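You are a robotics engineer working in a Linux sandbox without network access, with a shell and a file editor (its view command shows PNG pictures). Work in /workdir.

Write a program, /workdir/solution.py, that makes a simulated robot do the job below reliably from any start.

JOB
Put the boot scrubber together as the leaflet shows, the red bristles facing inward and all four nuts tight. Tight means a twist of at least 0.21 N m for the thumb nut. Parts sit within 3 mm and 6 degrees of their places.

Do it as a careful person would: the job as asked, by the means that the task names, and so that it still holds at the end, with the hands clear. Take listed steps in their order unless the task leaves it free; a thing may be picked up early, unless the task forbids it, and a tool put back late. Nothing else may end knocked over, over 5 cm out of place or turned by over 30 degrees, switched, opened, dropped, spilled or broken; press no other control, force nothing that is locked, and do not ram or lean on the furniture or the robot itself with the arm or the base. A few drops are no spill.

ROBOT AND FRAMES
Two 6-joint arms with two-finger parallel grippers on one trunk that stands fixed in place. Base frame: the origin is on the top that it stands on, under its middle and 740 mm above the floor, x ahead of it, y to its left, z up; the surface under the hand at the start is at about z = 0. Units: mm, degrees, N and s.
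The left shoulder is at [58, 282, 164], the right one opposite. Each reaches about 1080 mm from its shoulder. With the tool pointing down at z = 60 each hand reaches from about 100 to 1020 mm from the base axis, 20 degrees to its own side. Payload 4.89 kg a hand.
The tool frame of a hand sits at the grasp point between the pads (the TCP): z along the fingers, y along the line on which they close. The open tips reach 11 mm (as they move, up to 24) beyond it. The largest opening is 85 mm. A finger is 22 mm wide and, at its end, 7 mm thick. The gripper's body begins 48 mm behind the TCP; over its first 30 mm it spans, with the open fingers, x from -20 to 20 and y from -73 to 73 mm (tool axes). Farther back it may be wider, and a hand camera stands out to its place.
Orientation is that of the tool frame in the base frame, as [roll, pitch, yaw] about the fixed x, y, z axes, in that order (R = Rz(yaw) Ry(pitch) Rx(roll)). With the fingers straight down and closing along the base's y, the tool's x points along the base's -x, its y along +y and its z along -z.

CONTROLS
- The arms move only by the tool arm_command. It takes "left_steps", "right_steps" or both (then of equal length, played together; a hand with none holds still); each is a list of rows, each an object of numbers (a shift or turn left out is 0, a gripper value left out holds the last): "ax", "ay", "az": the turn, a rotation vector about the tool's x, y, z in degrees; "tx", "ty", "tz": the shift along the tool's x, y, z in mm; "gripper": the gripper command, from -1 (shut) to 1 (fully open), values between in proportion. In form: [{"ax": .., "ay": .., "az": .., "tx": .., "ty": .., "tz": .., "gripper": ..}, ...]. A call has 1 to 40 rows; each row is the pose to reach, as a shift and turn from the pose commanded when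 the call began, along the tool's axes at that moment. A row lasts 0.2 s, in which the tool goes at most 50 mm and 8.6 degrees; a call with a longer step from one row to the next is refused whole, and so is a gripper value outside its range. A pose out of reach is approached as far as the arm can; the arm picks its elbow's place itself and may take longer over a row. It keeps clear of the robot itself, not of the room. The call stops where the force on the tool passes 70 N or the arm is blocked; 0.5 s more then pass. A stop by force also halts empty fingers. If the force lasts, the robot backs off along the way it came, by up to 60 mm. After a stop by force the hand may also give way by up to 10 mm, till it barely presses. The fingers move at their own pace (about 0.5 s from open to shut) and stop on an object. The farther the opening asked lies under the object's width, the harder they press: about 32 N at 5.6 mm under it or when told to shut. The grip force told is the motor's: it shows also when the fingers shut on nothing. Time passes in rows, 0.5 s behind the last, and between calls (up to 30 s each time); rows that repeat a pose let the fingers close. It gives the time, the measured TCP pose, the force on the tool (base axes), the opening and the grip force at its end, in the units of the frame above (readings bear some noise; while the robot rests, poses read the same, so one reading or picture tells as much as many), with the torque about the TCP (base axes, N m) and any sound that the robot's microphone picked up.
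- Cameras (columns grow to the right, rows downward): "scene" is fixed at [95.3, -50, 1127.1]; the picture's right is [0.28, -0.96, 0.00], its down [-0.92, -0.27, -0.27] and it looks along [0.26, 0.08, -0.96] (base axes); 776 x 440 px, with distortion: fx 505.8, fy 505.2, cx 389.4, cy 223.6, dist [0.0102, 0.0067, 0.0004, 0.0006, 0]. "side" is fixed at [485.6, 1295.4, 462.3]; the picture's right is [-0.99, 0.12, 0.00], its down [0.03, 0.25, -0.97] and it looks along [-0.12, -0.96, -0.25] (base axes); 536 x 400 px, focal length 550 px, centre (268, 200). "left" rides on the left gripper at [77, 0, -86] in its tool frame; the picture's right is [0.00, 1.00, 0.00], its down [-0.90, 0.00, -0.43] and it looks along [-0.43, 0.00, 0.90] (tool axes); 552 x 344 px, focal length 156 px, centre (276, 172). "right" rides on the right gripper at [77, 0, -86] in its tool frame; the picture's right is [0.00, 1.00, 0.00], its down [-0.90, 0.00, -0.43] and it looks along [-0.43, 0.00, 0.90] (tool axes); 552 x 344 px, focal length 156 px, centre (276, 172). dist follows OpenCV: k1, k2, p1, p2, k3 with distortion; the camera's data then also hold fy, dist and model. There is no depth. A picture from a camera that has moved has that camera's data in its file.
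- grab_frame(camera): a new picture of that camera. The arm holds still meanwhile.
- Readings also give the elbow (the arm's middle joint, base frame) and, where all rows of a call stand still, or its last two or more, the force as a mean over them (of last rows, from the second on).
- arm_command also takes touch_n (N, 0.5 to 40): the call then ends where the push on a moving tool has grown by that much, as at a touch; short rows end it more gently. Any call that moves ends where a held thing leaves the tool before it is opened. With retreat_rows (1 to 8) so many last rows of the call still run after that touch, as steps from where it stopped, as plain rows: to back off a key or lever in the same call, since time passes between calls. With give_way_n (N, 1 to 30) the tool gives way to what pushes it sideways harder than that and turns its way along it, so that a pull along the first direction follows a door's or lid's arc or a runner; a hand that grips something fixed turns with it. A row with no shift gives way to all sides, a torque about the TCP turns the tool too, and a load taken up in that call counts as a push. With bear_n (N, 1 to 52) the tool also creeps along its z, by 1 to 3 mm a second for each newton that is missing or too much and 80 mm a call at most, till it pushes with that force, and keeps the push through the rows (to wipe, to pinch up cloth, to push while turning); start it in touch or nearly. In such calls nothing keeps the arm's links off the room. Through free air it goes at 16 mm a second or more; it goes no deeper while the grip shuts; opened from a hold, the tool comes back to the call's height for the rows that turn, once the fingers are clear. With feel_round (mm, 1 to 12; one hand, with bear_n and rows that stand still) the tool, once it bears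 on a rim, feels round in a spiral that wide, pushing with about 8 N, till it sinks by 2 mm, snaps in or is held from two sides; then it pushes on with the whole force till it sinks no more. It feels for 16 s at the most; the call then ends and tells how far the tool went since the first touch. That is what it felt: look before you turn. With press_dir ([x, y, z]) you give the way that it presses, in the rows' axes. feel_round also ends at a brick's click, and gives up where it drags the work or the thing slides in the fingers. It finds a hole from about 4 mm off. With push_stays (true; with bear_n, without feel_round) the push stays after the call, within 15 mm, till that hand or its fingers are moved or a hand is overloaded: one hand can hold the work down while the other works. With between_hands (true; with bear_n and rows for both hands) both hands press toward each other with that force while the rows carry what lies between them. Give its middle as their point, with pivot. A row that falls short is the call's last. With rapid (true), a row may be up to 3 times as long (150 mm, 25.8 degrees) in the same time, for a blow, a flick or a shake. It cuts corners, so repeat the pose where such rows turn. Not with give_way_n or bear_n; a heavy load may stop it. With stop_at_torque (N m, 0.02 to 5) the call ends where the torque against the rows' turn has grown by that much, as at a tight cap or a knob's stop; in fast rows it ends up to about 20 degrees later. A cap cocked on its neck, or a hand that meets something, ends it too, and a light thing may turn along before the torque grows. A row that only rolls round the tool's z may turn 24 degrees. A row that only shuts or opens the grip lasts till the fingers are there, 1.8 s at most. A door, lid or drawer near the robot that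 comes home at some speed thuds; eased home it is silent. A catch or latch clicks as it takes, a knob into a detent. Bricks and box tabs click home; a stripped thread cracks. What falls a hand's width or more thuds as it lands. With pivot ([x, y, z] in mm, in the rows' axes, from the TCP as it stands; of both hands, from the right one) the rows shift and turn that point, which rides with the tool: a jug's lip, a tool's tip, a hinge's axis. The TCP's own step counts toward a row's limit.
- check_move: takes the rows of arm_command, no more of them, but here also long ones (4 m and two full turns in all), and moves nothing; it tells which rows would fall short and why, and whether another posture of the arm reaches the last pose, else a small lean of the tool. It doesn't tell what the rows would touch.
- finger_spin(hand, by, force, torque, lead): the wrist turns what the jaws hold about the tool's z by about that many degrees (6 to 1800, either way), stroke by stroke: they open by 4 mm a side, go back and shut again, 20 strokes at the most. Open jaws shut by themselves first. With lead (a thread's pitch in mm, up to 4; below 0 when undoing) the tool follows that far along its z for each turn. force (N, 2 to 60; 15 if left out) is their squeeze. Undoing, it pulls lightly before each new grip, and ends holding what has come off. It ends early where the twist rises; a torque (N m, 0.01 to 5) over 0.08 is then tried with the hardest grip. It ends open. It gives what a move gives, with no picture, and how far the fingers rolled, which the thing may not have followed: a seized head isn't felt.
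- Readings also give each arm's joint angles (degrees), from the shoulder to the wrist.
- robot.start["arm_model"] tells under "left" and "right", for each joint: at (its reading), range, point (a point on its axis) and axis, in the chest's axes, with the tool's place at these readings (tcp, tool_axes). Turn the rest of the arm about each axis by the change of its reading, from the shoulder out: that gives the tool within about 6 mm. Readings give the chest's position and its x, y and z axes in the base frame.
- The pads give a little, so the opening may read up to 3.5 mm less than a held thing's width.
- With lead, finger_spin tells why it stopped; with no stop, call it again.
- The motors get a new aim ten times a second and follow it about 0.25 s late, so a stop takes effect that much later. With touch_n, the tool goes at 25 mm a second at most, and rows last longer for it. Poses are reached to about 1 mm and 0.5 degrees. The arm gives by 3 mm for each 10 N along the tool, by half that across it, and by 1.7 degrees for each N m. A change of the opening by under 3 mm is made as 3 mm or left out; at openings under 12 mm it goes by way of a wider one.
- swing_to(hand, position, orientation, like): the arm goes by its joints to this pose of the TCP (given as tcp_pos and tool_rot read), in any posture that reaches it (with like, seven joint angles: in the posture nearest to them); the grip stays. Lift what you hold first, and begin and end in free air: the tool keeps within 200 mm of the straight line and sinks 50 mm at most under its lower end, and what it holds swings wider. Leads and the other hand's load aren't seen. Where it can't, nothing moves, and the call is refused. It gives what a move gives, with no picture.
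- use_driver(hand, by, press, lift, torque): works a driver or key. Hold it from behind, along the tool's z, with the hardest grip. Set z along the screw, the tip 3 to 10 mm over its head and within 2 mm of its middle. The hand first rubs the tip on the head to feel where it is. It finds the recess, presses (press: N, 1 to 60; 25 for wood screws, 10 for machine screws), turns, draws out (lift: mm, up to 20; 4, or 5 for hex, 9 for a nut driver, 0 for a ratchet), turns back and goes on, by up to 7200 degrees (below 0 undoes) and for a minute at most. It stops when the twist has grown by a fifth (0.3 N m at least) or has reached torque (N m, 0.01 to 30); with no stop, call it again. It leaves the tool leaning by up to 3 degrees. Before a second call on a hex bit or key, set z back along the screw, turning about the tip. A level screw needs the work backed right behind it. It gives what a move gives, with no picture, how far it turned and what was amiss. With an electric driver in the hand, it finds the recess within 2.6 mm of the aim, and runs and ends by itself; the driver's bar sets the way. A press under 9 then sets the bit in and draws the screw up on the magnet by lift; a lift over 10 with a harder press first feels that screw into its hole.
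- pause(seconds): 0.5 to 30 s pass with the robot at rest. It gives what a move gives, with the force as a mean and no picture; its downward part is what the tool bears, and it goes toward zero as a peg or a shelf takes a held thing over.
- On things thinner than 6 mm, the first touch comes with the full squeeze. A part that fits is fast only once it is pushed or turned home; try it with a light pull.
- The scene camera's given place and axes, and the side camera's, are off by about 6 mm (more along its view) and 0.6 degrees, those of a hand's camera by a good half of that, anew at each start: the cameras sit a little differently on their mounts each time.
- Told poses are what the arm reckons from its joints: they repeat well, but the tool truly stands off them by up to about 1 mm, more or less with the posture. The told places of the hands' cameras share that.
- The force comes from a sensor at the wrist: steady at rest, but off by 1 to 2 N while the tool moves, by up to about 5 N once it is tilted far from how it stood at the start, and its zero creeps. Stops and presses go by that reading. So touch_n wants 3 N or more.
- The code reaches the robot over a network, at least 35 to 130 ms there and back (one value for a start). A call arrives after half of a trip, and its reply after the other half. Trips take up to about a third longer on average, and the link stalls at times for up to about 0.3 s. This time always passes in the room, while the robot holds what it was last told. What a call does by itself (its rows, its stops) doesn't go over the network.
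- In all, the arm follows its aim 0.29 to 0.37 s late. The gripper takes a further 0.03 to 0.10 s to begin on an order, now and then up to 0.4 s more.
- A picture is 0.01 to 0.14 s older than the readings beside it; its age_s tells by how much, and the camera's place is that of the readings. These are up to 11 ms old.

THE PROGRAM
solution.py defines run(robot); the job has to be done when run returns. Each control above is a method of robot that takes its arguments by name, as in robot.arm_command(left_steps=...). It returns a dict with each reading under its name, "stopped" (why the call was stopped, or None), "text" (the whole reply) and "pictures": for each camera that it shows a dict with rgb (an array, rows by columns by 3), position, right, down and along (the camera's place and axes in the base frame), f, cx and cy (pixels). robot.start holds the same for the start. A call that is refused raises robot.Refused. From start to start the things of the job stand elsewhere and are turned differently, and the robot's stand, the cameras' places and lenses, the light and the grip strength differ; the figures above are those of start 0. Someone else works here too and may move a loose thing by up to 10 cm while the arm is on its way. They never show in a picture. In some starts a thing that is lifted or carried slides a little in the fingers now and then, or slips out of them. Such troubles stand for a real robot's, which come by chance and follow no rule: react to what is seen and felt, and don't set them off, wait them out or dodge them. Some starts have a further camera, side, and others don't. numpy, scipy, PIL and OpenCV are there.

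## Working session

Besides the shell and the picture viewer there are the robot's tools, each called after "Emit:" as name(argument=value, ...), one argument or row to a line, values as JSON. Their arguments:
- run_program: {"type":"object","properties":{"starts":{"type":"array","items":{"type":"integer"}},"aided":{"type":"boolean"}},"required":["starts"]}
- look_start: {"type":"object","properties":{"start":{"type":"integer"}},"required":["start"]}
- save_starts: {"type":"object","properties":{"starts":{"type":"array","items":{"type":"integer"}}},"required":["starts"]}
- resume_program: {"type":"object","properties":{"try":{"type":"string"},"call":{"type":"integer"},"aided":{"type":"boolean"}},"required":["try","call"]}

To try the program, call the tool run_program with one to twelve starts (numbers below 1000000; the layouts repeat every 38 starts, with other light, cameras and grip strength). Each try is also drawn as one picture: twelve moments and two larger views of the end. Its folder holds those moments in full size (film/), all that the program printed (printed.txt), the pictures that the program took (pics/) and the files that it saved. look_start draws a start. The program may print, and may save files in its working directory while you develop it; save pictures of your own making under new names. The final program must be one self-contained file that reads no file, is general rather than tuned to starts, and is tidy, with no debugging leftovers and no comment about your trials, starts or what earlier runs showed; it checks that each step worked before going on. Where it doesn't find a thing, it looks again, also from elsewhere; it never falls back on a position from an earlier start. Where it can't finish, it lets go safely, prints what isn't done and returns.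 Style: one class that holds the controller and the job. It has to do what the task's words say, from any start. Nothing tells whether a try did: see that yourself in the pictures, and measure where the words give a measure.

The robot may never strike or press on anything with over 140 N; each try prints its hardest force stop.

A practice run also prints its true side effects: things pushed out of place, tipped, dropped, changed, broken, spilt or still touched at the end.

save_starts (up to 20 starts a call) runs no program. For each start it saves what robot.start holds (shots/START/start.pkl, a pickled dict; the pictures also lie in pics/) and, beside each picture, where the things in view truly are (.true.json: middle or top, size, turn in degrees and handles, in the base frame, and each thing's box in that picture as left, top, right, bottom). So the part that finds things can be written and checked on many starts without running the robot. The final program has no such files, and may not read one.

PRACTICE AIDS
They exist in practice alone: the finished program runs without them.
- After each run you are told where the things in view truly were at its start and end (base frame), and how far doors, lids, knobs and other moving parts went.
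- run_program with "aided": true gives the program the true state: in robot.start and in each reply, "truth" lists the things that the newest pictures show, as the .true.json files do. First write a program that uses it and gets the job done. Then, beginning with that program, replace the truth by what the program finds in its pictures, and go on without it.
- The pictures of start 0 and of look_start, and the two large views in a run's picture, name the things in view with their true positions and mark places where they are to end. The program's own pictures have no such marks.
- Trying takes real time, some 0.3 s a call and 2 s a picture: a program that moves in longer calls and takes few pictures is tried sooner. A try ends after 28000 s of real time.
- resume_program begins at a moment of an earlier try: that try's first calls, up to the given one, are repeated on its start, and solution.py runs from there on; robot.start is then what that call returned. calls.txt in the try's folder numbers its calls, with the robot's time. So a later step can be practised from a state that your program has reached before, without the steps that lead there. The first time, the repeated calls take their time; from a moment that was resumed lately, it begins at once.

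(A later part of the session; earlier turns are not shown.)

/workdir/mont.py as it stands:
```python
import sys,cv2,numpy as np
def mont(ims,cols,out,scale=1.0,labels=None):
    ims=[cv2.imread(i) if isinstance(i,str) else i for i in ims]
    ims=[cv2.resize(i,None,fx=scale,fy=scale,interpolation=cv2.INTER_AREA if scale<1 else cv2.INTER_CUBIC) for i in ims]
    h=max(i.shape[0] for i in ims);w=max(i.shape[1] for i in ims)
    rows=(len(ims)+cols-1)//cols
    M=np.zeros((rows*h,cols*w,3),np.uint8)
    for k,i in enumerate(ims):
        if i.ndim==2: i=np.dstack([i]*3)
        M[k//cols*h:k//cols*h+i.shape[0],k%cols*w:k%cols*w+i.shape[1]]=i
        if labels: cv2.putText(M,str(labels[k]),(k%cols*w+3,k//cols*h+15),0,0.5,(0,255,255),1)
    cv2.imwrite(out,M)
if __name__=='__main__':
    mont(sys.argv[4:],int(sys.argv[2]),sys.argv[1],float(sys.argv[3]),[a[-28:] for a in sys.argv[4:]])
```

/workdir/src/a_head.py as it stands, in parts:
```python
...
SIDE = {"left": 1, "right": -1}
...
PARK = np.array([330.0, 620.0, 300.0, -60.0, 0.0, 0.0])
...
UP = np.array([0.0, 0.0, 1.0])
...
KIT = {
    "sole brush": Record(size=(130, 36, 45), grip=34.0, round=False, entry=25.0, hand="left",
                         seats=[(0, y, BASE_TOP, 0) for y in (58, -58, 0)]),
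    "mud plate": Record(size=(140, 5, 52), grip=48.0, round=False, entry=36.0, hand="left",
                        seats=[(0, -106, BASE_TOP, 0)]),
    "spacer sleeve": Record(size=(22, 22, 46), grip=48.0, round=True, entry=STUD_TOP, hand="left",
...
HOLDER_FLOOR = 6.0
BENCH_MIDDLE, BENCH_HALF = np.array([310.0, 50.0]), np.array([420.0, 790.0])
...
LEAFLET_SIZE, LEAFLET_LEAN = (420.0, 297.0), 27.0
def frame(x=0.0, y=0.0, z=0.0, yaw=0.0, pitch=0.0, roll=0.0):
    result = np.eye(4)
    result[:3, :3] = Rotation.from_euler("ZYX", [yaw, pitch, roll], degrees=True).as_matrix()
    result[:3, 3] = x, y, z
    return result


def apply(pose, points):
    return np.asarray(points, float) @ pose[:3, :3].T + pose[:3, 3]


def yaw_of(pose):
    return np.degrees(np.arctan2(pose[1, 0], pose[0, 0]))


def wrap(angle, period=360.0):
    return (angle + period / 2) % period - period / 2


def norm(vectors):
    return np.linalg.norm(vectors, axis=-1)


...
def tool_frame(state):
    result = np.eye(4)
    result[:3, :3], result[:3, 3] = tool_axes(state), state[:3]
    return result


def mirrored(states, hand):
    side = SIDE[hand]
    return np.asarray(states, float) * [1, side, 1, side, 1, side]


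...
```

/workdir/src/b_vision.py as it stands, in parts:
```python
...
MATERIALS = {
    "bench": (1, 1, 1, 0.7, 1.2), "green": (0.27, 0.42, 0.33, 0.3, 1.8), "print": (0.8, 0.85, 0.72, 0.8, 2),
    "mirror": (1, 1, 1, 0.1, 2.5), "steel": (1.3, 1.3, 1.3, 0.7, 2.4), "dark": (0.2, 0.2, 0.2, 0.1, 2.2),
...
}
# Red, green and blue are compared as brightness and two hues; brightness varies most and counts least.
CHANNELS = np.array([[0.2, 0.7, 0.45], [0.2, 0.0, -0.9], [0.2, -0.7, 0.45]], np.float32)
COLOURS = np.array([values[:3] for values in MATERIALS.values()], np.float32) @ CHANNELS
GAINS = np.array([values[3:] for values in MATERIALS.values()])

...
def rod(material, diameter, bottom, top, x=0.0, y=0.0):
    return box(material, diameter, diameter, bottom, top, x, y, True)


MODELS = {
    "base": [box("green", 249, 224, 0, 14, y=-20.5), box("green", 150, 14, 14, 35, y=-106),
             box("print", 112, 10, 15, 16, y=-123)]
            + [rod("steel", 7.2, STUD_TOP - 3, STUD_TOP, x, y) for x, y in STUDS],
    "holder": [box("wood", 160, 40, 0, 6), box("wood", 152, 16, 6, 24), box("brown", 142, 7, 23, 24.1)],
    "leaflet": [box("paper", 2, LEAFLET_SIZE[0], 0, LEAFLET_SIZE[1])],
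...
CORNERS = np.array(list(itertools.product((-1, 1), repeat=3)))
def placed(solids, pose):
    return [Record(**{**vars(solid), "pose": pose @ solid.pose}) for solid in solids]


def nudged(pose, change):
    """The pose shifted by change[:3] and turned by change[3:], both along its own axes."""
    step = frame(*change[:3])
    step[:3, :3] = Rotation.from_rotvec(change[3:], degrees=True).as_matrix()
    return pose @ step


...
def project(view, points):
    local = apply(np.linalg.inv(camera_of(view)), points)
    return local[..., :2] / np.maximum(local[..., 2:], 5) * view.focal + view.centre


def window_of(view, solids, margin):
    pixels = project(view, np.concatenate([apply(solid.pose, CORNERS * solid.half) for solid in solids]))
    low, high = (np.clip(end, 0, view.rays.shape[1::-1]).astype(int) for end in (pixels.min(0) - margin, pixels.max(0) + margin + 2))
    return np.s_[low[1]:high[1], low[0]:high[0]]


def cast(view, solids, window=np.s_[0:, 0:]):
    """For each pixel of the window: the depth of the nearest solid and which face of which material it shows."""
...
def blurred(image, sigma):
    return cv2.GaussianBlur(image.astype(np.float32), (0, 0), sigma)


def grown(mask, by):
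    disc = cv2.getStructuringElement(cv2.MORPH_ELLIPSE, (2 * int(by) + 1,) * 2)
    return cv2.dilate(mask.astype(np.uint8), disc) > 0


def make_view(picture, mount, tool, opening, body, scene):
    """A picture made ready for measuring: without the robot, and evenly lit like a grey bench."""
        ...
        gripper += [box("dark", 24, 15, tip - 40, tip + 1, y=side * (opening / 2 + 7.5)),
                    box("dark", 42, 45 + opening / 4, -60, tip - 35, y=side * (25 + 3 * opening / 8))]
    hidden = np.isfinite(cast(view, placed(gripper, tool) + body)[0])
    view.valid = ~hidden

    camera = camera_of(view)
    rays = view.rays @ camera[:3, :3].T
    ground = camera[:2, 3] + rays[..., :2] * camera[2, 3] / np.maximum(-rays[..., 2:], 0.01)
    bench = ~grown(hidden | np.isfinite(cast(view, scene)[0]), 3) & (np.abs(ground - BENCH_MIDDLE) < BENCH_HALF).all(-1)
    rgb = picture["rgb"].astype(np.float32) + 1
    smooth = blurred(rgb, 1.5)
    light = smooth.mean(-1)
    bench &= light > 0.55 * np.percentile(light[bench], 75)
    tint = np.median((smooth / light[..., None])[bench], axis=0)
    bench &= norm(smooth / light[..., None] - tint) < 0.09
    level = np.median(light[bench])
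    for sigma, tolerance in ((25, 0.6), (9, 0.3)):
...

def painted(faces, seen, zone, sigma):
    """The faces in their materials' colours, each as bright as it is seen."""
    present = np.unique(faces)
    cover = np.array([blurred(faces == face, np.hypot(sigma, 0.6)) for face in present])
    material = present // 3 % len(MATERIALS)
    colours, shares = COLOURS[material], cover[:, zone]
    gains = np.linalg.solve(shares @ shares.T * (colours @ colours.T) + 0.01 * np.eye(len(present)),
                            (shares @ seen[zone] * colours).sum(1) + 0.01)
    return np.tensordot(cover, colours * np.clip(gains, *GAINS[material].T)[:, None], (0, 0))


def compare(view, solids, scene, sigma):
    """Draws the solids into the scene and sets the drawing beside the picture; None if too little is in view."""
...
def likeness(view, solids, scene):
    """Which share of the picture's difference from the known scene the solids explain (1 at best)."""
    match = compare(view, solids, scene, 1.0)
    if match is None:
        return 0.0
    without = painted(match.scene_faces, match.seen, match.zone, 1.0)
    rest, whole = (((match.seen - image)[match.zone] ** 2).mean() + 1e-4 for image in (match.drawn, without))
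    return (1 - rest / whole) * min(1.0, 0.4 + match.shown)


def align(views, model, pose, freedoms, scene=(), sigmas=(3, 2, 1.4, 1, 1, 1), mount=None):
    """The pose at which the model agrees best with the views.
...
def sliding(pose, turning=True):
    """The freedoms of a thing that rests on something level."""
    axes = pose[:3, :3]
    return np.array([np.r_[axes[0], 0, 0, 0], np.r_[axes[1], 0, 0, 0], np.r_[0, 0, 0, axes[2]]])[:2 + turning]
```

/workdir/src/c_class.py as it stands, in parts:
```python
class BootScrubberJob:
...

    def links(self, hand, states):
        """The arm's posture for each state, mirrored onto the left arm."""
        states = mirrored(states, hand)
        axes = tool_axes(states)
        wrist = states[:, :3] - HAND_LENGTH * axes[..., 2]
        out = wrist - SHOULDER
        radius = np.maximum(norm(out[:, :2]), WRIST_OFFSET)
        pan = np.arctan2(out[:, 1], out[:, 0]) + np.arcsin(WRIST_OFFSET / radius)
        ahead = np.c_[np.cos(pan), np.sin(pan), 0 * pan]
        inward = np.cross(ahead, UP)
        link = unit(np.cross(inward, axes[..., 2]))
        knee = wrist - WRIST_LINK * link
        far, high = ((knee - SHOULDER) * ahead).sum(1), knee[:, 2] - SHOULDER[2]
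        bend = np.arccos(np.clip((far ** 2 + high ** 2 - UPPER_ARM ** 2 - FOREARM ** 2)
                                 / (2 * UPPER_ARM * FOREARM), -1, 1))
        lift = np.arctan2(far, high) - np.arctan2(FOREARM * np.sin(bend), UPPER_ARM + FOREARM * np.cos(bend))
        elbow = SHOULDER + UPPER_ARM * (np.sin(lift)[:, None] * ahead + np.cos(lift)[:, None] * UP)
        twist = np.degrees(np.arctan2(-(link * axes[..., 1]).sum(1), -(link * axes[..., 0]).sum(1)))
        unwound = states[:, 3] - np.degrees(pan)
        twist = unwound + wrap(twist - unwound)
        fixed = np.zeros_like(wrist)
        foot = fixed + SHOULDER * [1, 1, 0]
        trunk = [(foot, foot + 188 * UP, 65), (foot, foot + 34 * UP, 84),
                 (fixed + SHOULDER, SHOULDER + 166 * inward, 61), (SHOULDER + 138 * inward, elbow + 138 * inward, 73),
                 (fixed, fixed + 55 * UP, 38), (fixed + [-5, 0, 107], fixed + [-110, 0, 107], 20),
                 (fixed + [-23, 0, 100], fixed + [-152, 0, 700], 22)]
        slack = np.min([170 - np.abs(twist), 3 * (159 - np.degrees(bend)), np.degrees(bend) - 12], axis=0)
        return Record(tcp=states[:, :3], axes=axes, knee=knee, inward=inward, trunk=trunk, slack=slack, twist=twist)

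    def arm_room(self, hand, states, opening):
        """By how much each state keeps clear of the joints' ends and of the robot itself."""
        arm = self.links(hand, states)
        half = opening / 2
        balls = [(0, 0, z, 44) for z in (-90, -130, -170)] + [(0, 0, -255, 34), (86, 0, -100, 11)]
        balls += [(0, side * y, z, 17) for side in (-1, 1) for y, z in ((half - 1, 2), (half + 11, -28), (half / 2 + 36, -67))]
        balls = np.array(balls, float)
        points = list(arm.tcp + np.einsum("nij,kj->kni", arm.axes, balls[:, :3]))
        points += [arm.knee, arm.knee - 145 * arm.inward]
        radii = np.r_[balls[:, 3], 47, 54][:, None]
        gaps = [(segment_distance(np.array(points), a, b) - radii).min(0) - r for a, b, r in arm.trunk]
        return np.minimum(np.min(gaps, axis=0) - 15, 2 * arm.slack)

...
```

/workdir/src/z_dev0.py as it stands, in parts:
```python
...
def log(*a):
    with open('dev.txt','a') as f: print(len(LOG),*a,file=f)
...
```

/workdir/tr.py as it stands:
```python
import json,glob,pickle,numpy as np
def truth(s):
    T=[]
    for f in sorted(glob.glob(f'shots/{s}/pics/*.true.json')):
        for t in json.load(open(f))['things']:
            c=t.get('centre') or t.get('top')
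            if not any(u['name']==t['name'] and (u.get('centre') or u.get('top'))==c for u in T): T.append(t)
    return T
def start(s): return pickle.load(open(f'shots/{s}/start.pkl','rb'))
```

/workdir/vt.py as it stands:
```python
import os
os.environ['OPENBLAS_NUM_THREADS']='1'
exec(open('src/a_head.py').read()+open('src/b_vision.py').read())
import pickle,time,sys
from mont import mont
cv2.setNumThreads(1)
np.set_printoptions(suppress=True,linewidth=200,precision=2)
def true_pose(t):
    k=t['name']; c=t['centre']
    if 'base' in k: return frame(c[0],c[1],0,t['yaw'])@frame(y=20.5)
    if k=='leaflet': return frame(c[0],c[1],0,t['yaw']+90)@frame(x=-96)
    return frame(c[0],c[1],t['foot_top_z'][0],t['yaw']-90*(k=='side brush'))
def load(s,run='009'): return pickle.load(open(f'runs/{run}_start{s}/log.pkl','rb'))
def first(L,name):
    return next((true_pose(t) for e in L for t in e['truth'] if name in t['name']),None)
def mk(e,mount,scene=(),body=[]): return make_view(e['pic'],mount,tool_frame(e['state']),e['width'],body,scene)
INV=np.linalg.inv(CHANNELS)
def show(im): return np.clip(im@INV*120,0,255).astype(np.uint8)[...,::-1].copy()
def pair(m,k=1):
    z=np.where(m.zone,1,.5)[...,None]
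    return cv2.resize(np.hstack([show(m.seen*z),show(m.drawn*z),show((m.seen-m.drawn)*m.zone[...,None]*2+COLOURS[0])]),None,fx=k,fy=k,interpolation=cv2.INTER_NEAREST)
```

```bash
cd /workdir && cat > src/b2_find.py <<'E'


def resting(kind, roll=0.0, period=360, extra=()):
    """One way in which a thing can lie on a level surface; its pose is given from the point under its middle."""
    model = MODELS[kind] + list(extra)
    corners = np.concatenate([apply(solid.pose, CORNERS * solid.half) for solid in placed(model, frame(roll=roll))])
    low, high = corners.min(0), corners.max(0)
    return Record(kind=kind, model=model, pose=frame(*-(low + high)[:2] / 2, -low[2], roll=roll), size=high - low,
                  period=period, upright=roll == 0, cell=np.clip(norm(high - low) / 45, 1.6, 6), stencils=[])


RESTS = [resting("base"), resting("sole brush", 0, 180), resting("sole brush", 95), resting("sole brush", 180, 180),
         resting("mud plate", 0, 180, placed(MODELS["holder"], frame(z=-HOLDER_FLOOR))), resting("mud plate", 90),
         resting("spacer sleeve", 0, 1), resting("spacer sleeve", 90, 180),
         resting("side brush"), resting("side brush", 90, 180), resting("thumb nut", 0, 1), resting("thumb nut", 90, 180)]


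def stencils(rest):
    """How the thing differs from the bench, seen from straight above, for each of its turns."""
    if not rest.stencils:
        reach = int(norm(rest.size[:2]) / 2 / rest.cell) + 4
        cells = np.dstack(np.meshgrid(*[np.arange(-reach, reach + 1)] * 2))
        above = Record(told=frame(z=1e4, roll=180), mount=np.zeros(6), focal=1e4 / rest.cell, centre=reach,
                       rays=np.dstack([cells * rest.cell / 1e4, np.ones(cells.shape[:2])]))
        for yaw in range(0, rest.period, 12):
            depth, faces = cast(above, placed(rest.model, frame(yaw=yaw) @ rest.pose))
            pattern = blurred(COLOURS[faces // 3] - COLOURS[0], 0.8)
            rest.stencils.append((yaw, pattern / np.linalg.norm(pattern), grown(np.isfinite(depth), 3).astype(np.float32)))
    return rest.stencils


def sample(view, image, points):
    """What the image shows at a grid of points, 0 where they are out of sight."""
    pixels = project(view, points).astype(np.float32)
    return cv2.remap((image.T * view.valid.T).T.astype(np.float32), pixels, None, cv2.INTER_LINEAR)


def guesses(view, news, rest, middle, radius, floor, count):
    """The poses at which the picture, laid flat, looks most like the thing."""
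    steps = np.arange(-radius - rest.size[0] / 2, radius + rest.size[0] / 2, rest.cell)
    height = floor + rest.size[2] * (1 if rest.period == 1 else 0.1 if rest.kind == "base" else 0.5)
    grid = np.dstack([*np.meshgrid(middle[0] + steps, middle[1] - steps), np.full((len(steps),) * 2, height)])
    flat = sample(view, news, grid)
    energy = (flat ** 2).sum(-1) + 0.002
    scores = np.array([cv2.matchTemplate(np.pad(flat, [(len(zone) // 2,) * 2] * 2 + [(0, 0)]), pattern, cv2.TM_CCORR)
                       / np.sqrt(cv2.filter2D(energy, -1, zone)) for _, pattern, zone in stencils(rest)])
    best = scores.max(0) * (norm(grid[..., :2] - middle[:2]) < radius) * on_bench(grid)
    peaks = np.argwhere((best == ndimage.maximum_filter(best, 15)) & (best > 0.3))
    for row, column in sorted(peaks, key=lambda peak: -best[tuple(peak)])[:count]:
        yaw = rest.stencils[scores[:, row, column].argmax()][0]
        for turn in range(0, rest.period, 90 if rest.kind == "base" else 180):
            yield frame(*grid[row, column, :2], floor, yaw + turn) @ rest.pose


def on_bench(points):
    return (np.abs(points[..., :2] - BENCH_MIDDLE) < BENCH_HALF).all(-1)


def find_things(view, rests, scene, middle, radius, floors=(0.0,), count=5):
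    """The things that the view shows round the middle, apart from the known scene; the surest come first."""
    depth, faces = cast(view, scene)
    news = view.image - COLOURS[0]
    news[np.isfinite(depth) & (norm(blurred(view.image - COLOURS[faces // 3], 1.5)) < 0.3)] = 0
    found = []
    for rest, floor in itertools.product(rests, floors):
        for pose in guesses(view, news, rest, middle, radius, floor, count):
            pose = align([view], rest.model, pose, sliding(pose, rest.period > 1), scene, (2.5, 1.6, 1.2, 1, 1))
            score = likeness(view, placed(rest.model, pose), scene)
            if score > FAINT:
                found.append(Record(kind=rest.kind, rest=rest, pose=pose, score=score,
                                    cover=np.isfinite(cast(view, placed(rest.model, pose))[0])))
    kept = []
    for thing in sorted(found, key=lambda thing: -thing.score - 0.05 * np.log(thing.cover.sum())):
        if all((thing.cover & other.cover).sum() < 0.4 * min(thing.cover.sum(), other.cover.sum()) for other in kept):
            kept.append(thing)
    return kept


def find_leaflet(views):
    """The frame of the leaning leaflet's lower edge: where its blank border is brightest against the bench."""
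    width = LEAFLET_SIZE[0] / 2
    rim = [((0, y, 0), (0, 0, 1)) for y in np.linspace(-width + 12, width - 12, 10)]
    rim += [((0, side * width, z), (0, -side, 0)) for side in (-1, 1) for z in range(15, 200, 40)]
    rim, inward = np.array(rim, float).transpose(1, 0, 2)
    places = np.array(list(itertools.product(range(340, 680, 4), range(-340, 340, 5), [0])))
    best = (0.0, None)
    for yaw in range(-10, 11, 2):
        inner, outer = (places[:, None] + apply(frame(yaw=yaw, pitch=LEAFLET_LEAN), rim + by * inward) for by in (5, -6))
        steps, seen = 0, 0
        for view in views:
            inside, outside = (sample(view, view.image[..., 0], points) for points in (inner, outer))
            both = np.minimum(inside, outside) > 0.25
            steps, seen = steps + both * np.clip(inside - outside, -0.15, 0.15) / 0.15, seen + both
        scores = (steps / (seen + 0.3)).mean(1)
        best = max(best, (scores.max(), frame(*places[scores.argmax()], yaw)), key=lambda pair: pair[0])
    return best
E
python - <<'E'
s=open('/workdir/src/b_vision.py').read()
a=s.index('    "bench": (1'); b=s.index('}\n# Red, green')
s=s[:a]+'''    "bench": (1, 1, 1, 0.7, 1.2), "green": (0.25, 0.37, 0.29, 0.2, 1.6), "print": (0.85, 0.86, 0.76, 0.7, 1.6),
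    "mirror": (1.1, 1.1, 1.1, 0.1, 2.3), "steel": (1.26, 1.26, 1.3, 0.65, 2.4), "dark": (0.22, 0.21, 0.2, 0.1, 2.2),
    "wood": (1.2, 0.84, 0.41, 0.35, 1.6), "brown": (0.42, 0.24, 0.1, 0.3, 1.6), "red": (0.85, 0.15, 0.12, 0.3, 1.7),
    "brass": (1.36, 1.09, 0.4, 0.4, 1.8), "paper": (1.5, 1.45, 1.35, 0.5, 1.8),
'''+s[b:]
s=s.replace("(np.abs(ground - BENCH_MIDDLE) < BENCH_HALF).all(-1)","on_bench(ground)")
s=s.replace("GAINS = np","FAINT = 0.4\nGAINS = np")
open('/workdir/src/b_vision.py','w').write(s)

# arm model as plain functions
s=open('/workdir/src/c_class.py').read()
a=s.index("    def links("); b=s.index("    def arm_room(")
import textwrap
f=textwrap.dedent(s[a:b]).replace("def links(self, ","def arm_links(")
s=s[:a]+s[b:]; s=s.replace("self.links(","arm_links(")
open('/workdir/src/c_class.py','w').write(s)
open('/workdir/src/a_head.py','a').write("\n\n"+f.rstrip()+"\n")
s=open('/workdir/src/d_plan.py').read().replace("self.links(","arm_links("); open('/workdir/src/d_plan.py','w').write(s)
s=open('/workdir/src/b_vision.py').read()
s=s.replace('''def nudged(''','''def arm_solids(hand, state):
    """Rods that cover the foot, shoulder and upper arm, and the stand."""
    solids = []
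    for start, end, radius in arm_links(hand, state[None]).trunk:
        start, end = (point[0] * [1, SIDE[hand], 1] for point in (start, end))
        pose = frame(*start)
        pose[:3, :3] = Rotation.align_vectors([end - start], [UP])[0].as_matrix()
        solids += placed([rod("dark", 2 * radius, -0.4 * radius, norm(end - start) + 0.6 * radius)], pose)
    return solids


def nudged(''')
open('/workdir/src/b_vision.py','w').write(s)
s=open('/workdir/vt.py').read()
s=s.replace("open('src/b_vision.py').read())","open('src/b_vision.py').read()+open('src/b2_find.py').read())").replace("e['width'],body,scene","e['width'],arm_solids(e['hand'],e['state'])+arm_solids(*[(h,mirrored(PARK,h)) for h in SIDE if h!=e['hand']][0]),scene")
open('/workdir/vt.py','w').write(s)
E
cat > t9.py <<'E'
exec(open('vt.py').read())
from multiprocessing import Pool
def one(s):
    L=load(s); B=first(L,'base'); F=first(L,'leaflet'); o=[]
    for h in SIDE:
        e=[e for e in L if e['hand']==h and e['tag']=='survey'][-1]; t0=time.time(); v=mk(e,np.zeros(6))
        r=find_things(v,RESTS[:1],[],np.array([320,0]),380,count=1); t1=time.time()
        sc,f=find_leaflet([v]); d=np.linalg.inv(B)@r[0].pose if r else frame(99)
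        o.append(f"{h[0]} base {d[:2,3].round()} {yaw_of(d):.0f} {r[0].score if r else 0:.2f} leaf {(f-F)[:2,3].round()} {yaw_of(f)-yaw_of(F):.0f} {sc:.2f} t {t1-t0:.1f} {time.time()-t1:.1f}")
    return f'{s} '+' | '.join(o)
print('\n'.join(Pool(2).map(one,range(38,50))))
E
time python t9.py
```

```text
38 l base [-3.  1.] 0 0.87 leaf [7. 4.] 0 0.33 t 1.1 0.6 | r base [ 1. -1.] 0 0.83 leaf [  7. -46.] 0 0.37 t 1.0 0.6
39 l base [-3.  2.] -0 0.89 leaf [2. 4.] -2 0.35 t 1.0 0.5 | r base [2. 4.] -0 0.90 leaf [ 14. -21.] 0 0.40 t 0.9 0.6
40 l base [ 0. -2.] 0 0.87 leaf [  9. 105.] 0 0.35 t 1.5 0.5 | r base [5. 0.] -1 0.86 leaf [1. 5.] -2 0.34 t 0.8 0.5
41 l base [ 7. -2.] -1 0.91 leaf [0. 9.] -2 0.26 t 0.9 0.5 | r base [-0.  2.] -0 0.92 leaf [4. 4.] 0 0.42 t 1.1 0.5
42 l base [-3.  1.] -0 0.88 leaf [2. 2.] 0 0.42 t 0.8 0.5 | r base [ 3. -3.] 1 0.90 leaf [-6.  2.] 0 0.37 t 1.1 0.5
43 l base [-3. -5.] -1 0.92 leaf [-2. -4.] 0 0.42 t 1.3 0.5 | r base [-1.  4.] -3 0.79 leaf [22.  1.] -6 0.32 t 0.8 0.5
44 l base [-0. -4.] -1 0.89 leaf [-5. -1.] 0 0.37 t 1.0 0.5 | r base [3. 1.] -0 0.90 leaf [  7. -56.] 0 0.41 t 1.0 0.5
45 l base [2. 7.] -0 0.90 leaf [20. -2.] 3 0.26 t 0.8 0.5 | r base [1. 1.] -0 0.88 leaf [4. 3.] -1 0.44 t 1.2 0.5
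46 l base [2. 0.] -1 0.90 leaf [ 1. -0.] 1 0.45 t 1.1 0.5 | r base [ 3. -2.] -0 0.91 leaf [181. 220.] -1 0.37 t 0.9 0.5
47 l base [ 6. -6.] 1 0.87 leaf [9. 2.] 1 0.49 t 0.9 0.5 | r base [-2. -4.] 0 0.90 leaf [ 1. -3.] 1 0.52 t 1.0 0.5
48 l base [4. 8.] -1 0.87 leaf [-3. 22.] 1 0.36 t 1.3 0.5 | r base [-3. -1.] 1 0.86 leaf [5. 2.] -1 0.35 t 0.8 0.5
49 l base [-2. -5.] -1 0.84 leaf [-39.  14.] 2 0.30 t 0.9 0.5 | r base [-2.  0.] -0 0.88 leaf [  9. -46.] 0 0.35 t 1.0 0.5
real	0m19.554s
user	0m35.711s
sys	0m1.005s
```

```bash
cd /workdir && cat > t9.py <<'E'
exec(open('vt.py').read())
from multiprocessing import Pool
from tr import *
def one(s):
    st=start(s); F=[true_pose(t) for t in truth(s) if t['name']=='leaflet']
    S={h:np.r_[st[h+'_tcp_pos'],0,0,0] for h in SIDE}; body=sum([arm_solids(h,S[h]) for h in SIDE],[])
    V=[make_view(st['pictures'][h],np.zeros(6),tool_frame(S[h]),85,body,[]) for h in SIDE]
    sc,f=find_leaflet(V)
    return f"{s}:"+(f"{(f-F[0])[:2,3].round().astype(int)} {yaw_of(f)-yaw_of(F[0]):.0f}" if F else f"?{f[:2,3]}")+f" {sc:.2f}",np.r_[S['left'][:3],S['right'][:3]]
R=Pool(2).map(one,range(38)); print(' | '.join(r[0] for r in R)); a=np.array([r[1] for r in R]); print(a.min(0),a.max(0))
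E
time python t9.py
```

```text
0:[ 3 -2] 0 0.67 | 1:?[560. -95.] 0.65 | 2:[-3  5] 0 0.59 | 3:?[ 556. -200.] 0.47 | 4:[2 2] 0 0.55 | 5:[2 1] 0 0.65 | 6:[7 4] 0 0.54 | 7:[ 0 -2] 1 0.56 | 8:[5 0] 1 0.46 | 9:[ 1 -3] 1 0.61 | 10:[5 2] 1 0.56 | 11:[ 1 -1] 0 0.68 | 12:?[ 524. -175.] 0.65 | 13:[3 0] 1 0.63 | 14:[4 0] 1 0.65 | 15:[0 3] -1 0.73 | 16:?[496. -65.] 0.71 | 17:[4 0] 0 0.49 | 18:[3 3] 0 0.55 | 19:?[552. -80.] 0.64 | 20:?[548. -75.] 0.67 | 21:[-1  2] -1 0.59 | 22:?[548. -75.] 0.61 | 23:?[552.  20.] 0.61 | 24:[4 0] 1 0.56 | 25:[-2 -3] -1 0.49 | 26:[-6 -2] -1 0.36 | 27:[3 2] 0 0.74 | 28:?[ 536. -120.] 0.74 | 29:[-5  3] 1 0.60 | 30:[0 4] -1 0.56 | 31:?[536. -65.] 0.46 | 32:[2 4] -1 0.50 | 33:[-1 -1] 1 0.64 | 34:[5 0] 0 0.62 | 35:[-2  0] 0 0.44 | 36:[ 1 -2] 0 0.77 | 37:[ 0 -2] 1 0.67
[ 173.4  -78.7  289.9  309.9 -825.5  290.2] [647.8 911.  397.8 661.4  63.4 400.3]
real	0m25.508s
user	0m43.920s
sys	0m3.259s
```

```bash
cd /workdir && cat > t10.py <<'E'
exec(open('vt.py').read())
from multiprocessing import Pool
C=pickle.load(open('cal9.pkl','rb'))
def one(s):
    L=load(s); B=first(L,'base'); F=first(L,'leaflet'); o=[]; sc=placed(MODELS['leaflet'],F@frame(pitch=27))+placed(MODELS['base'],B)
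    for i,e in enumerate(L):
        if e['tag']!='survey': continue
        h=e['hand']; m=C[s][0][h] if s in C and abs(C[s][0][h]).max()<12 else np.zeros(6)
        t0=time.time(); v=mk(e,m,sc); eye=v.told[:2,3]
        r=find_things(v,[r for r in RESTS[1:] if r.upright],sc,eye,340); T=[t for t in e['truth'] if t['name'] in KIT]; used=[]
        for p in r:
            c=[t for t in T if t['name']==p.kind and norm(t['centre'][:2]-p.pose[:2,3])<15]
            if c: used.append(c[0]); o.append(('hit',p.kind,p.score,s,i,norm(c[0]['centre'][:2]-p.pose[:2,3]),abs(wrap(yaw_of(p.pose)-yaw_of(true_pose(c[0])),p.rest.period))))
            else: o.append(('false',p.kind,p.score,s,i,*project(v,p.pose[:3,3])))
        for t in T:
            if t not in used and norm(t['centre'][:2]-eye)<330:
                m=compare(v,placed(MODELS[t['name']],true_pose(t)),sc,1)
                if m and m.shown>.9 and project(v,t['centre'])[1]>15: o.append(('miss',t['name'],0,s,i,*project(v,t['centre'])))
        o.append(('time','',time.time()-t0))
    return o
R=sum(Pool(2).map(one,range(38,50)),[]); pickle.dump(R,open('/tmp/R.pkl','wb'))
print('time',np.mean([r[2] for r in R if r[0]=='time']))
for k in KIT:
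    a=np.array([r[2:] for r in R if r[:2]==('hit',k)]); print(k,len(a),'score',np.percentile(a[:,0],[0,5,25,50]),'err',np.percentile(a[:,3],[50,100]),np.percentile(a[:,4],[50,95,100]),'false',np.sort([r[2] for r in R if r[:2]==('false',k)])[::-1][:12],'miss',len([r for r in R if r[:2]==('miss',k)]))
X=[r for r in R if r[0]=='miss'][:24]+sorted([r for r in R if r[0]=='false'],key=lambda r:-r[2])[:24]; ims=[]; Ls={}
for r in X:
    if r[3] not in Ls: Ls[r[3]]=load(r[3])[:16]
    ims.append(cv2.getRectSubPix(Ls[r[3]][r[4]]['pic']['rgb'],(60,60),(r[5],r[6]))[...,::-1].copy())
mont(ims,12,'v/a.png',2,[f'{r[0][0]} {r[1][:3]} {r[2]:.2f}' for r in X])
E
time python t10.py
```

```text
time 2.741436891152825
sole brush 60 score [0.74 0.87 0.91 0.92] err [ 2.95 14.79] [0.53 2.7  6.59] false [0.7  0.65 0.65 0.65 0.63 0.61 0.6  0.56 0.55 0.51 0.48] miss 0
mud plate 23 score [0.87 0.88 0.89 0.91] err [ 1.76 12.51] [0.43 1.71 1.8 ] false [0.87 0.7  0.59 0.57 0.4  0.4 ] miss 0
spacer sleeve 69 score [0.49 0.75 0.85 0.89] err [ 1.95 11.11] [0. 0. 0.] false [0.69 0.56 0.54 0.52 0.51 0.5  0.49 0.47 0.46 0.45 0.44 0.43] miss 2
side brush 50 score [0.68 0.86 0.93 0.94] err [ 1.49 10.38] [0.37 1.17 8.42] false [0.79 0.74 0.44] miss 0
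thumb nut 70 score [0.56 0.88 0.91 0.92] err [1.2  7.07] [0. 0. 0.] false [0.7  0.69 0.68 0.68 0.67 0.67 0.66 0.66 0.66 0.65 0.65 0.65] miss 4
real	1m40.396s
user	3m11.843s
sys	0m1.402s
```

View /workdir/v/a.png

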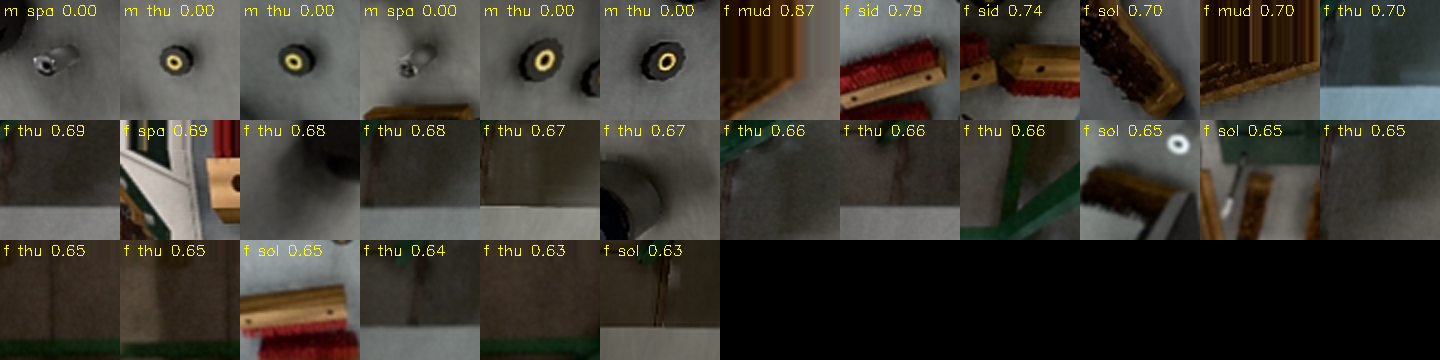

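```bash
cd /workdir && python - <<'E'
s=open('/workdir/src/b2_find.py').read()
s=s.replace("""            pattern = blurred(COLOURS[faces // 3] - COLOURS[0], 0.8)
            rest.stencils.append((yaw, pattern / np.linalg.norm(pattern), grown(np.isfinite(depth), 3).astype(np.float32)))
""","""            zone = grown(np.isfinite(depth), 3)
            pattern = blurred(COLOURS[faces // 3], 0.8)
            pattern = (pattern - pattern[zone].mean(0)) * zone[..., None]
            rest.stencils.append((yaw, pattern / np.linalg.norm(pattern), zone.astype(np.float32)))
""").replace("(best > 0.3)","(best > 0.2)").replace("How the thing differs from the bench, seen","How the thing looks on the bench")
s=s.replace("(2.5, 1.6, 1.2, 1, 1))","\n                         (4, 3, 3, 2, 1.4, 1, 1) if rest.size[0] > 100 else (2, 1.4, 1, 1, 1))").replace("scene, \n","scene,\n").replace("count=5","count=6")
open('/workdir/src/b2_find.py','w').write(s)
s=open('/workdir/src/b_vision.py').read()
s=s.replace("""def painted(faces, seen, zone, sigma):
    \"\"\"The faces in their materials' colours, each as bright as it is seen.\"\"\"""","""def painted(faces, seen, zone, sigma, leeway=1.0):
    \"\"\"The faces in their materials' colours, each as bright as it is seen.\"\"\"""")
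s=s.replace("np.clip(gains, *GAINS[material].T)[:, None], (0, 0))","gains[:, None], (0, 0))").replace("    return np.tensordot(cover","    gains = np.clip(gains, GAINS[material, 0] / leeway, GAINS[material, 1] * leeway)\n    return np.tensordot(cover")
s=s.replace("without = painted(match.scene_faces, match.seen, match.zone, 1.0)","without = painted(match.scene_faces, match.seen, match.zone, 1.0, leeway=5)")
s=s.replace("""def window_of(view, solids, margin):
    pixels = project(view, np.concatenate([apply(solid.pose, CORNERS * solid.half) for solid in solids]))
""","""def corners_of(solids):
    return np.concatenate([apply(solid.pose, CORNERS * solid.half) for solid in solids])


def window_of(view, solids, margin):
    pixels = project(view, corners_of(solids))
""")
s=s.replace("""    return (1 - rest / whole) * min(1.0, 0.4 + match.shown)""","""    pixels = project(view, corners_of(solids))
    framed = np.prod(np.ptp(np.clip(pixels, 0, view.rays.shape[1::-1]), axis=0) / np.ptp(pixels, axis=0))
    return (1 - rest / whole) * min(1.0, 0.4 + match.shown * framed)""")
open('/workdir/src/b_vision.py','w').write(s)
s=open('/workdir/src/b2_find.py').read()
s=s.replace("np.concatenate([apply(solid.pose, CORNERS * solid.half) for solid in placed(model, frame(roll=roll))])","corners_of(placed(model, frame(roll=roll)))")
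open('/workdir/src/b2_find.py','w').write(s)
E
time python t10.py
```

```text
time 3.14464898512397
sole brush 37 score [0.56 0.68 0.86 0.9 ] err [ 2.47 14.51] [ 0.64  4.02 27.79] false [0.66 0.6  0.55 0.55 0.54 0.53 0.43] miss 23
mud plate 24 score [0.5  0.87 0.89 0.91] err [ 2.05 12.51] [0.45 1.55 1.8 ] false [0.79 0.76 0.74 0.7  0.63 0.59 0.59 0.58 0.58 0.57 0.57 0.55] miss 0
spacer sleeve 68 score [0.5  0.77 0.85 0.89] err [ 1.97 11.12] [0. 0. 0.] false [0.71 0.66 0.64 0.62 0.62 0.6  0.6  0.58 0.56 0.56 0.56 0.56] miss 4
side brush 48 score [0.84 0.9  0.93 0.94] err [1.47 5.16] [0.34 0.96 1.3 ] false [0.7  0.69 0.63 0.58 0.55 0.47 0.42 0.41] miss 0
thumb nut 74 score [0.56 0.79 0.89 0.92] err [1.19 7.05] [0. 0. 0.] false [0.46] miss 2
real	1m55.755s
user	3m38.696s
sys	0m1.458s
```

View /workdir/v/a.png

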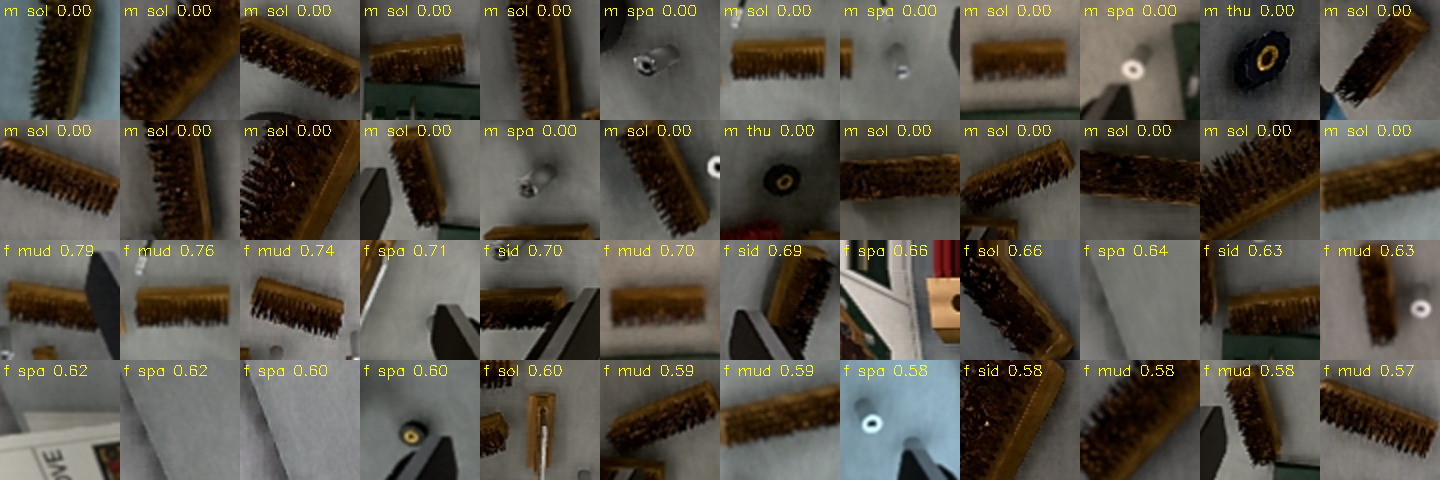

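```bash
cd /workdir && python - <<'E'
s=open('/workdir/src/b2_find.py').read()
s=s.replace("pattern = (pattern - pattern[zone].mean(0)) * zone[..., None]","pattern = (pattern - (COLOURS[0] if rest.size[0] > 100 else pattern[zone].mean(0))) * zone[..., None]")
open('/workdir/src/b2_find.py','w').write(s)
s=open('/workdir/src/b_vision.py').read()
s=s.replace(".mean() + 1e-4 for image",".mean() + 2.5e-4 for image")
open('/workdir/src/b_vision.py','w').write(s)
E
time python t10.py
cat > t11.py <<'E'
# in-hand fits
exec(open('vt.py').read())
from multiprocessing import Pool
C=pickle.load(open('cal9.pkl','rb'))
def one(s):
    L=load(s); F=first(L,'leaflet'); o=[]
    for i,e in enumerate(L):
        if e['tag'] not in('shut','over') or e['width']<2: continue
        h=e['hand']; B=C[s][1][h]; k=e['load']['kind']
        sc=placed(MODELS['leaflet'],F@frame(pitch=27))+placed(MODELS['base'],B)+sum([placed(MODELS[a],B@frame(*b)) for a,b in e['fitted']],[])
        if k=='mud plate' and e['tag']=='shut': sc+=placed(MODELS['holder'],tool_frame(e['state'])@e['load']['held']@frame(z=-6))
        v=mk(e,C[s][0][h],sc); T=tool_frame(e['state'])
        if e['tag']=='shut': held=e['load']['held']; fr=[0]
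        else: fr=[2] if KIT[k].round else [0,2,4]
        mod=placed(MODELS[k],held); best=[]
        for dz in ((0,) if e['tag']=='shut' else (0,6,12)):
            p=align([v],mod,T@frame(z=dz),np.eye(6)[fr],sc); best.append((likeness(v,placed(mod,p),sc),dz,p))
        l,_,p=max(best); held=np.linalg.inv(T)@p@held; c=apply(T@held,[0,0,KIT[k].size[2]/2])
        t=min([t for t in e['truth'] if t['name']==k],key=lambda t:norm(t['centre']-c))
        o.append((k,e['tag'],s,i,*((c-t['centre'])@T[:3,:3])[[0,2]],np.degrees(np.arccos((T@held)[2,2]))-t['tilt'],l))
    return o
R=sum(Pool(2).map(one,(38,39,41,44,43,40,47,49)),[])
for k in KIT:
  for tag in('shut','over'):
    a=np.array([r[2:] for r in R if r[:2]==(k,tag)]); b=a[:,2:]; print(k,tag,len(a),'med',np.median(b,0),'sd',b.std(0),'max',abs(b).max(0)[:3],'like',np.sort(b[:,3])[:3],a[b[:,3].argmin(),:2])
E
time python t11.py
```

```text
time 3.5968051057466317
sole brush 66 score [0.48 0.68 0.84 0.88] err [ 3.02 14.73] [0.62 3.98 7.21] false [0.78 0.75 0.65 0.61 0.55 0.54 0.53 0.45] miss 0
mud plate 24 score [0.64 0.87 0.88 0.91] err [ 1.95 12.52] [0.45 1.82 6.69] false [0.5  0.44 0.43 0.43] miss 0
spacer sleeve 68 score [0.49 0.76 0.83 0.88] err [ 1.97 11.12] [0. 0. 0.] false [0.66 0.6  0.6  0.59 0.59 0.57 0.55 0.53 0.52 0.52 0.52 0.51] miss 4
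side brush 52 score [0.64 0.86 0.92 0.94] err [ 1.62 10.77] [0.4  3.23 8.07] false [0.69] miss 0
thumb nut 74 score [0.53 0.78 0.89 0.91] err [1.19 7.05] [0. 0. 0.] false [0.46 0.46] miss 2
sole brush shut 30 med [-1.29  0.5   0.14  0.83] sd [1.37 0.38 0.11 0.07] max [7.92 0.99 0.41] like [0.56 0.65 0.7 ] [40. 21.]
sole brush over 22 med [-1.49  2.11  5.01  0.88] sd [0.68 1.96 1.72 0.02] max [2.66 6.17 8.1 ] like [0.83 0.84 0.84] [41. 17.]
mud plate shut 8 med [-1.09  0.    0.22  0.89] sd [0.68 0.32 0.25 0.04] max [2.35 0.7  0.5 ] like [0.8  0.82 0.84] [40. 43.]
mud plate over 8 med [ -0.67 -14.57   4.11   0.73] sd [ 0.86 10.13  1.97  0.07] max [ 2.33 23.18  6.36] like [0.6  0.67 0.72] [49. 40.]
spacer sleeve shut 38 med [ 0.15 -0.2   0.14  0.57] sd [2.6  0.73 0.5  0.3 ] max [10.31  2.32  1.  ] like [-0.86 -0.14  0.03] [47. 64.]
spacer sleeve over 32 med [ 0.16 -0.3   0.14  0.74] sd [0.86 0.87 0.45 0.17] max [1.85 2.19 0.9 ] like [0.23 0.37 0.41] [43. 67.]
side brush shut 17 med [-0.04 -0.2   0.2   0.87] sd [0.53 0.53 0.27 0.02] max [1.59 1.1  0.9 ] like [0.82 0.83 0.83] [44. 73.]
side brush over 15 med [ 0.22 -0.34  1.06  0.89] sd [0.77 2.39 1.46 0.02] max [1.54 8.77 5.1 ] like [0.83 0.84 0.86] [38. 60.]
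thumb nut shut 42 med [-0.58  0.34   nan  0.82] sd [0.65 0.58  nan 0.11] max [2.04 1.52  nan] like [0.29 0.51 0.6 ] [ 44. 103.]
thumb nut over 30 med [-0.4  -0.92   nan  0.73] sd [0.61 0.66  nan 0.06] max [1.94 2.68  nan] like [0.56 0.56 0.59] [38. 72.]
real	2m10.490s
user	4m8.194s
sys	0m1.310s
/workdir/t11.py:20: RuntimeWarning: invalid value encountered in arccos
  o.append((k,e['tag'],s,i,*((c-t['centre'])@T[:3,:3])[[0,2]],np.degrees(np.arccos((T@held)[2,2]))-t['tilt'],l))
/workdir/t11.py:20: RuntimeWarning: invalid value encountered in arccos
  o.append((k,e['tag'],s,i,*((c-t['centre'])@T[:3,:3])[[0,2]],np.degrees(np.arccos((T@held)[2,2]))-t['tilt'],l))

real	0m53.803s
user	1m38.665s
sys	0m0.972s
```

```bash
cd /workdir && cat > g4.py <<'E'
exec(open('vt.py').read())
C=pickle.load(open('cal9.pkl','rb')); ims=[]
def get(s,i,L,k_):
    e=L[i]; h=e['hand']; B=C[s][1][h]; k=e['load']['kind']
    sc=placed(MODELS['base'],B)+sum([placed(MODELS[a],B@frame(*b)) for a,b in e['fitted']],[]); P=tool_frame(e['state'])@e['load']['held']
    if k=='mud plate' and e['tag']=='shut': sc+=placed(MODELS['holder'],P@frame(z=-6))
    return pair(compare(mk(e,C[s][0][h],sc),placed(MODELS[k],P),sc,.5),k_)
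L=load(44); f=lambda t,k:[i for i,e in enumerate(L) if e['tag']==t and e['load']['kind']==k]
A=[get(44,f('over','sole brush')[0],L,2),get(44,f('shut','mud plate')[0],L,2),get(44,f('lifted','mud plate')[0],L,2),get(44,f('over','mud plate')[0],L,2)]
Bq=[get(44,f('shut','spacer sleeve')[0],L,3),get(44,f('over','thumb nut')[0],L,3),get(43,67,load(43),3),get(47,64,load(47),3)]
def row(A):
    h=max(a.shape[0] for a in A); return np.hstack([np.pad(a,[(0,h-a.shape[0]),(0,4),(0,0)]) for a in A])
a,b=row(A),row(Bq); w=max(a.shape[1],b.shape[1]); cv2.imwrite('v/a.png',np.vstack([np.pad(x,[(0,0),(0,w-x.shape[1]),(0,0)]) for x in(a,b)]))
E
python g4.py
```

```text
(no output)
```

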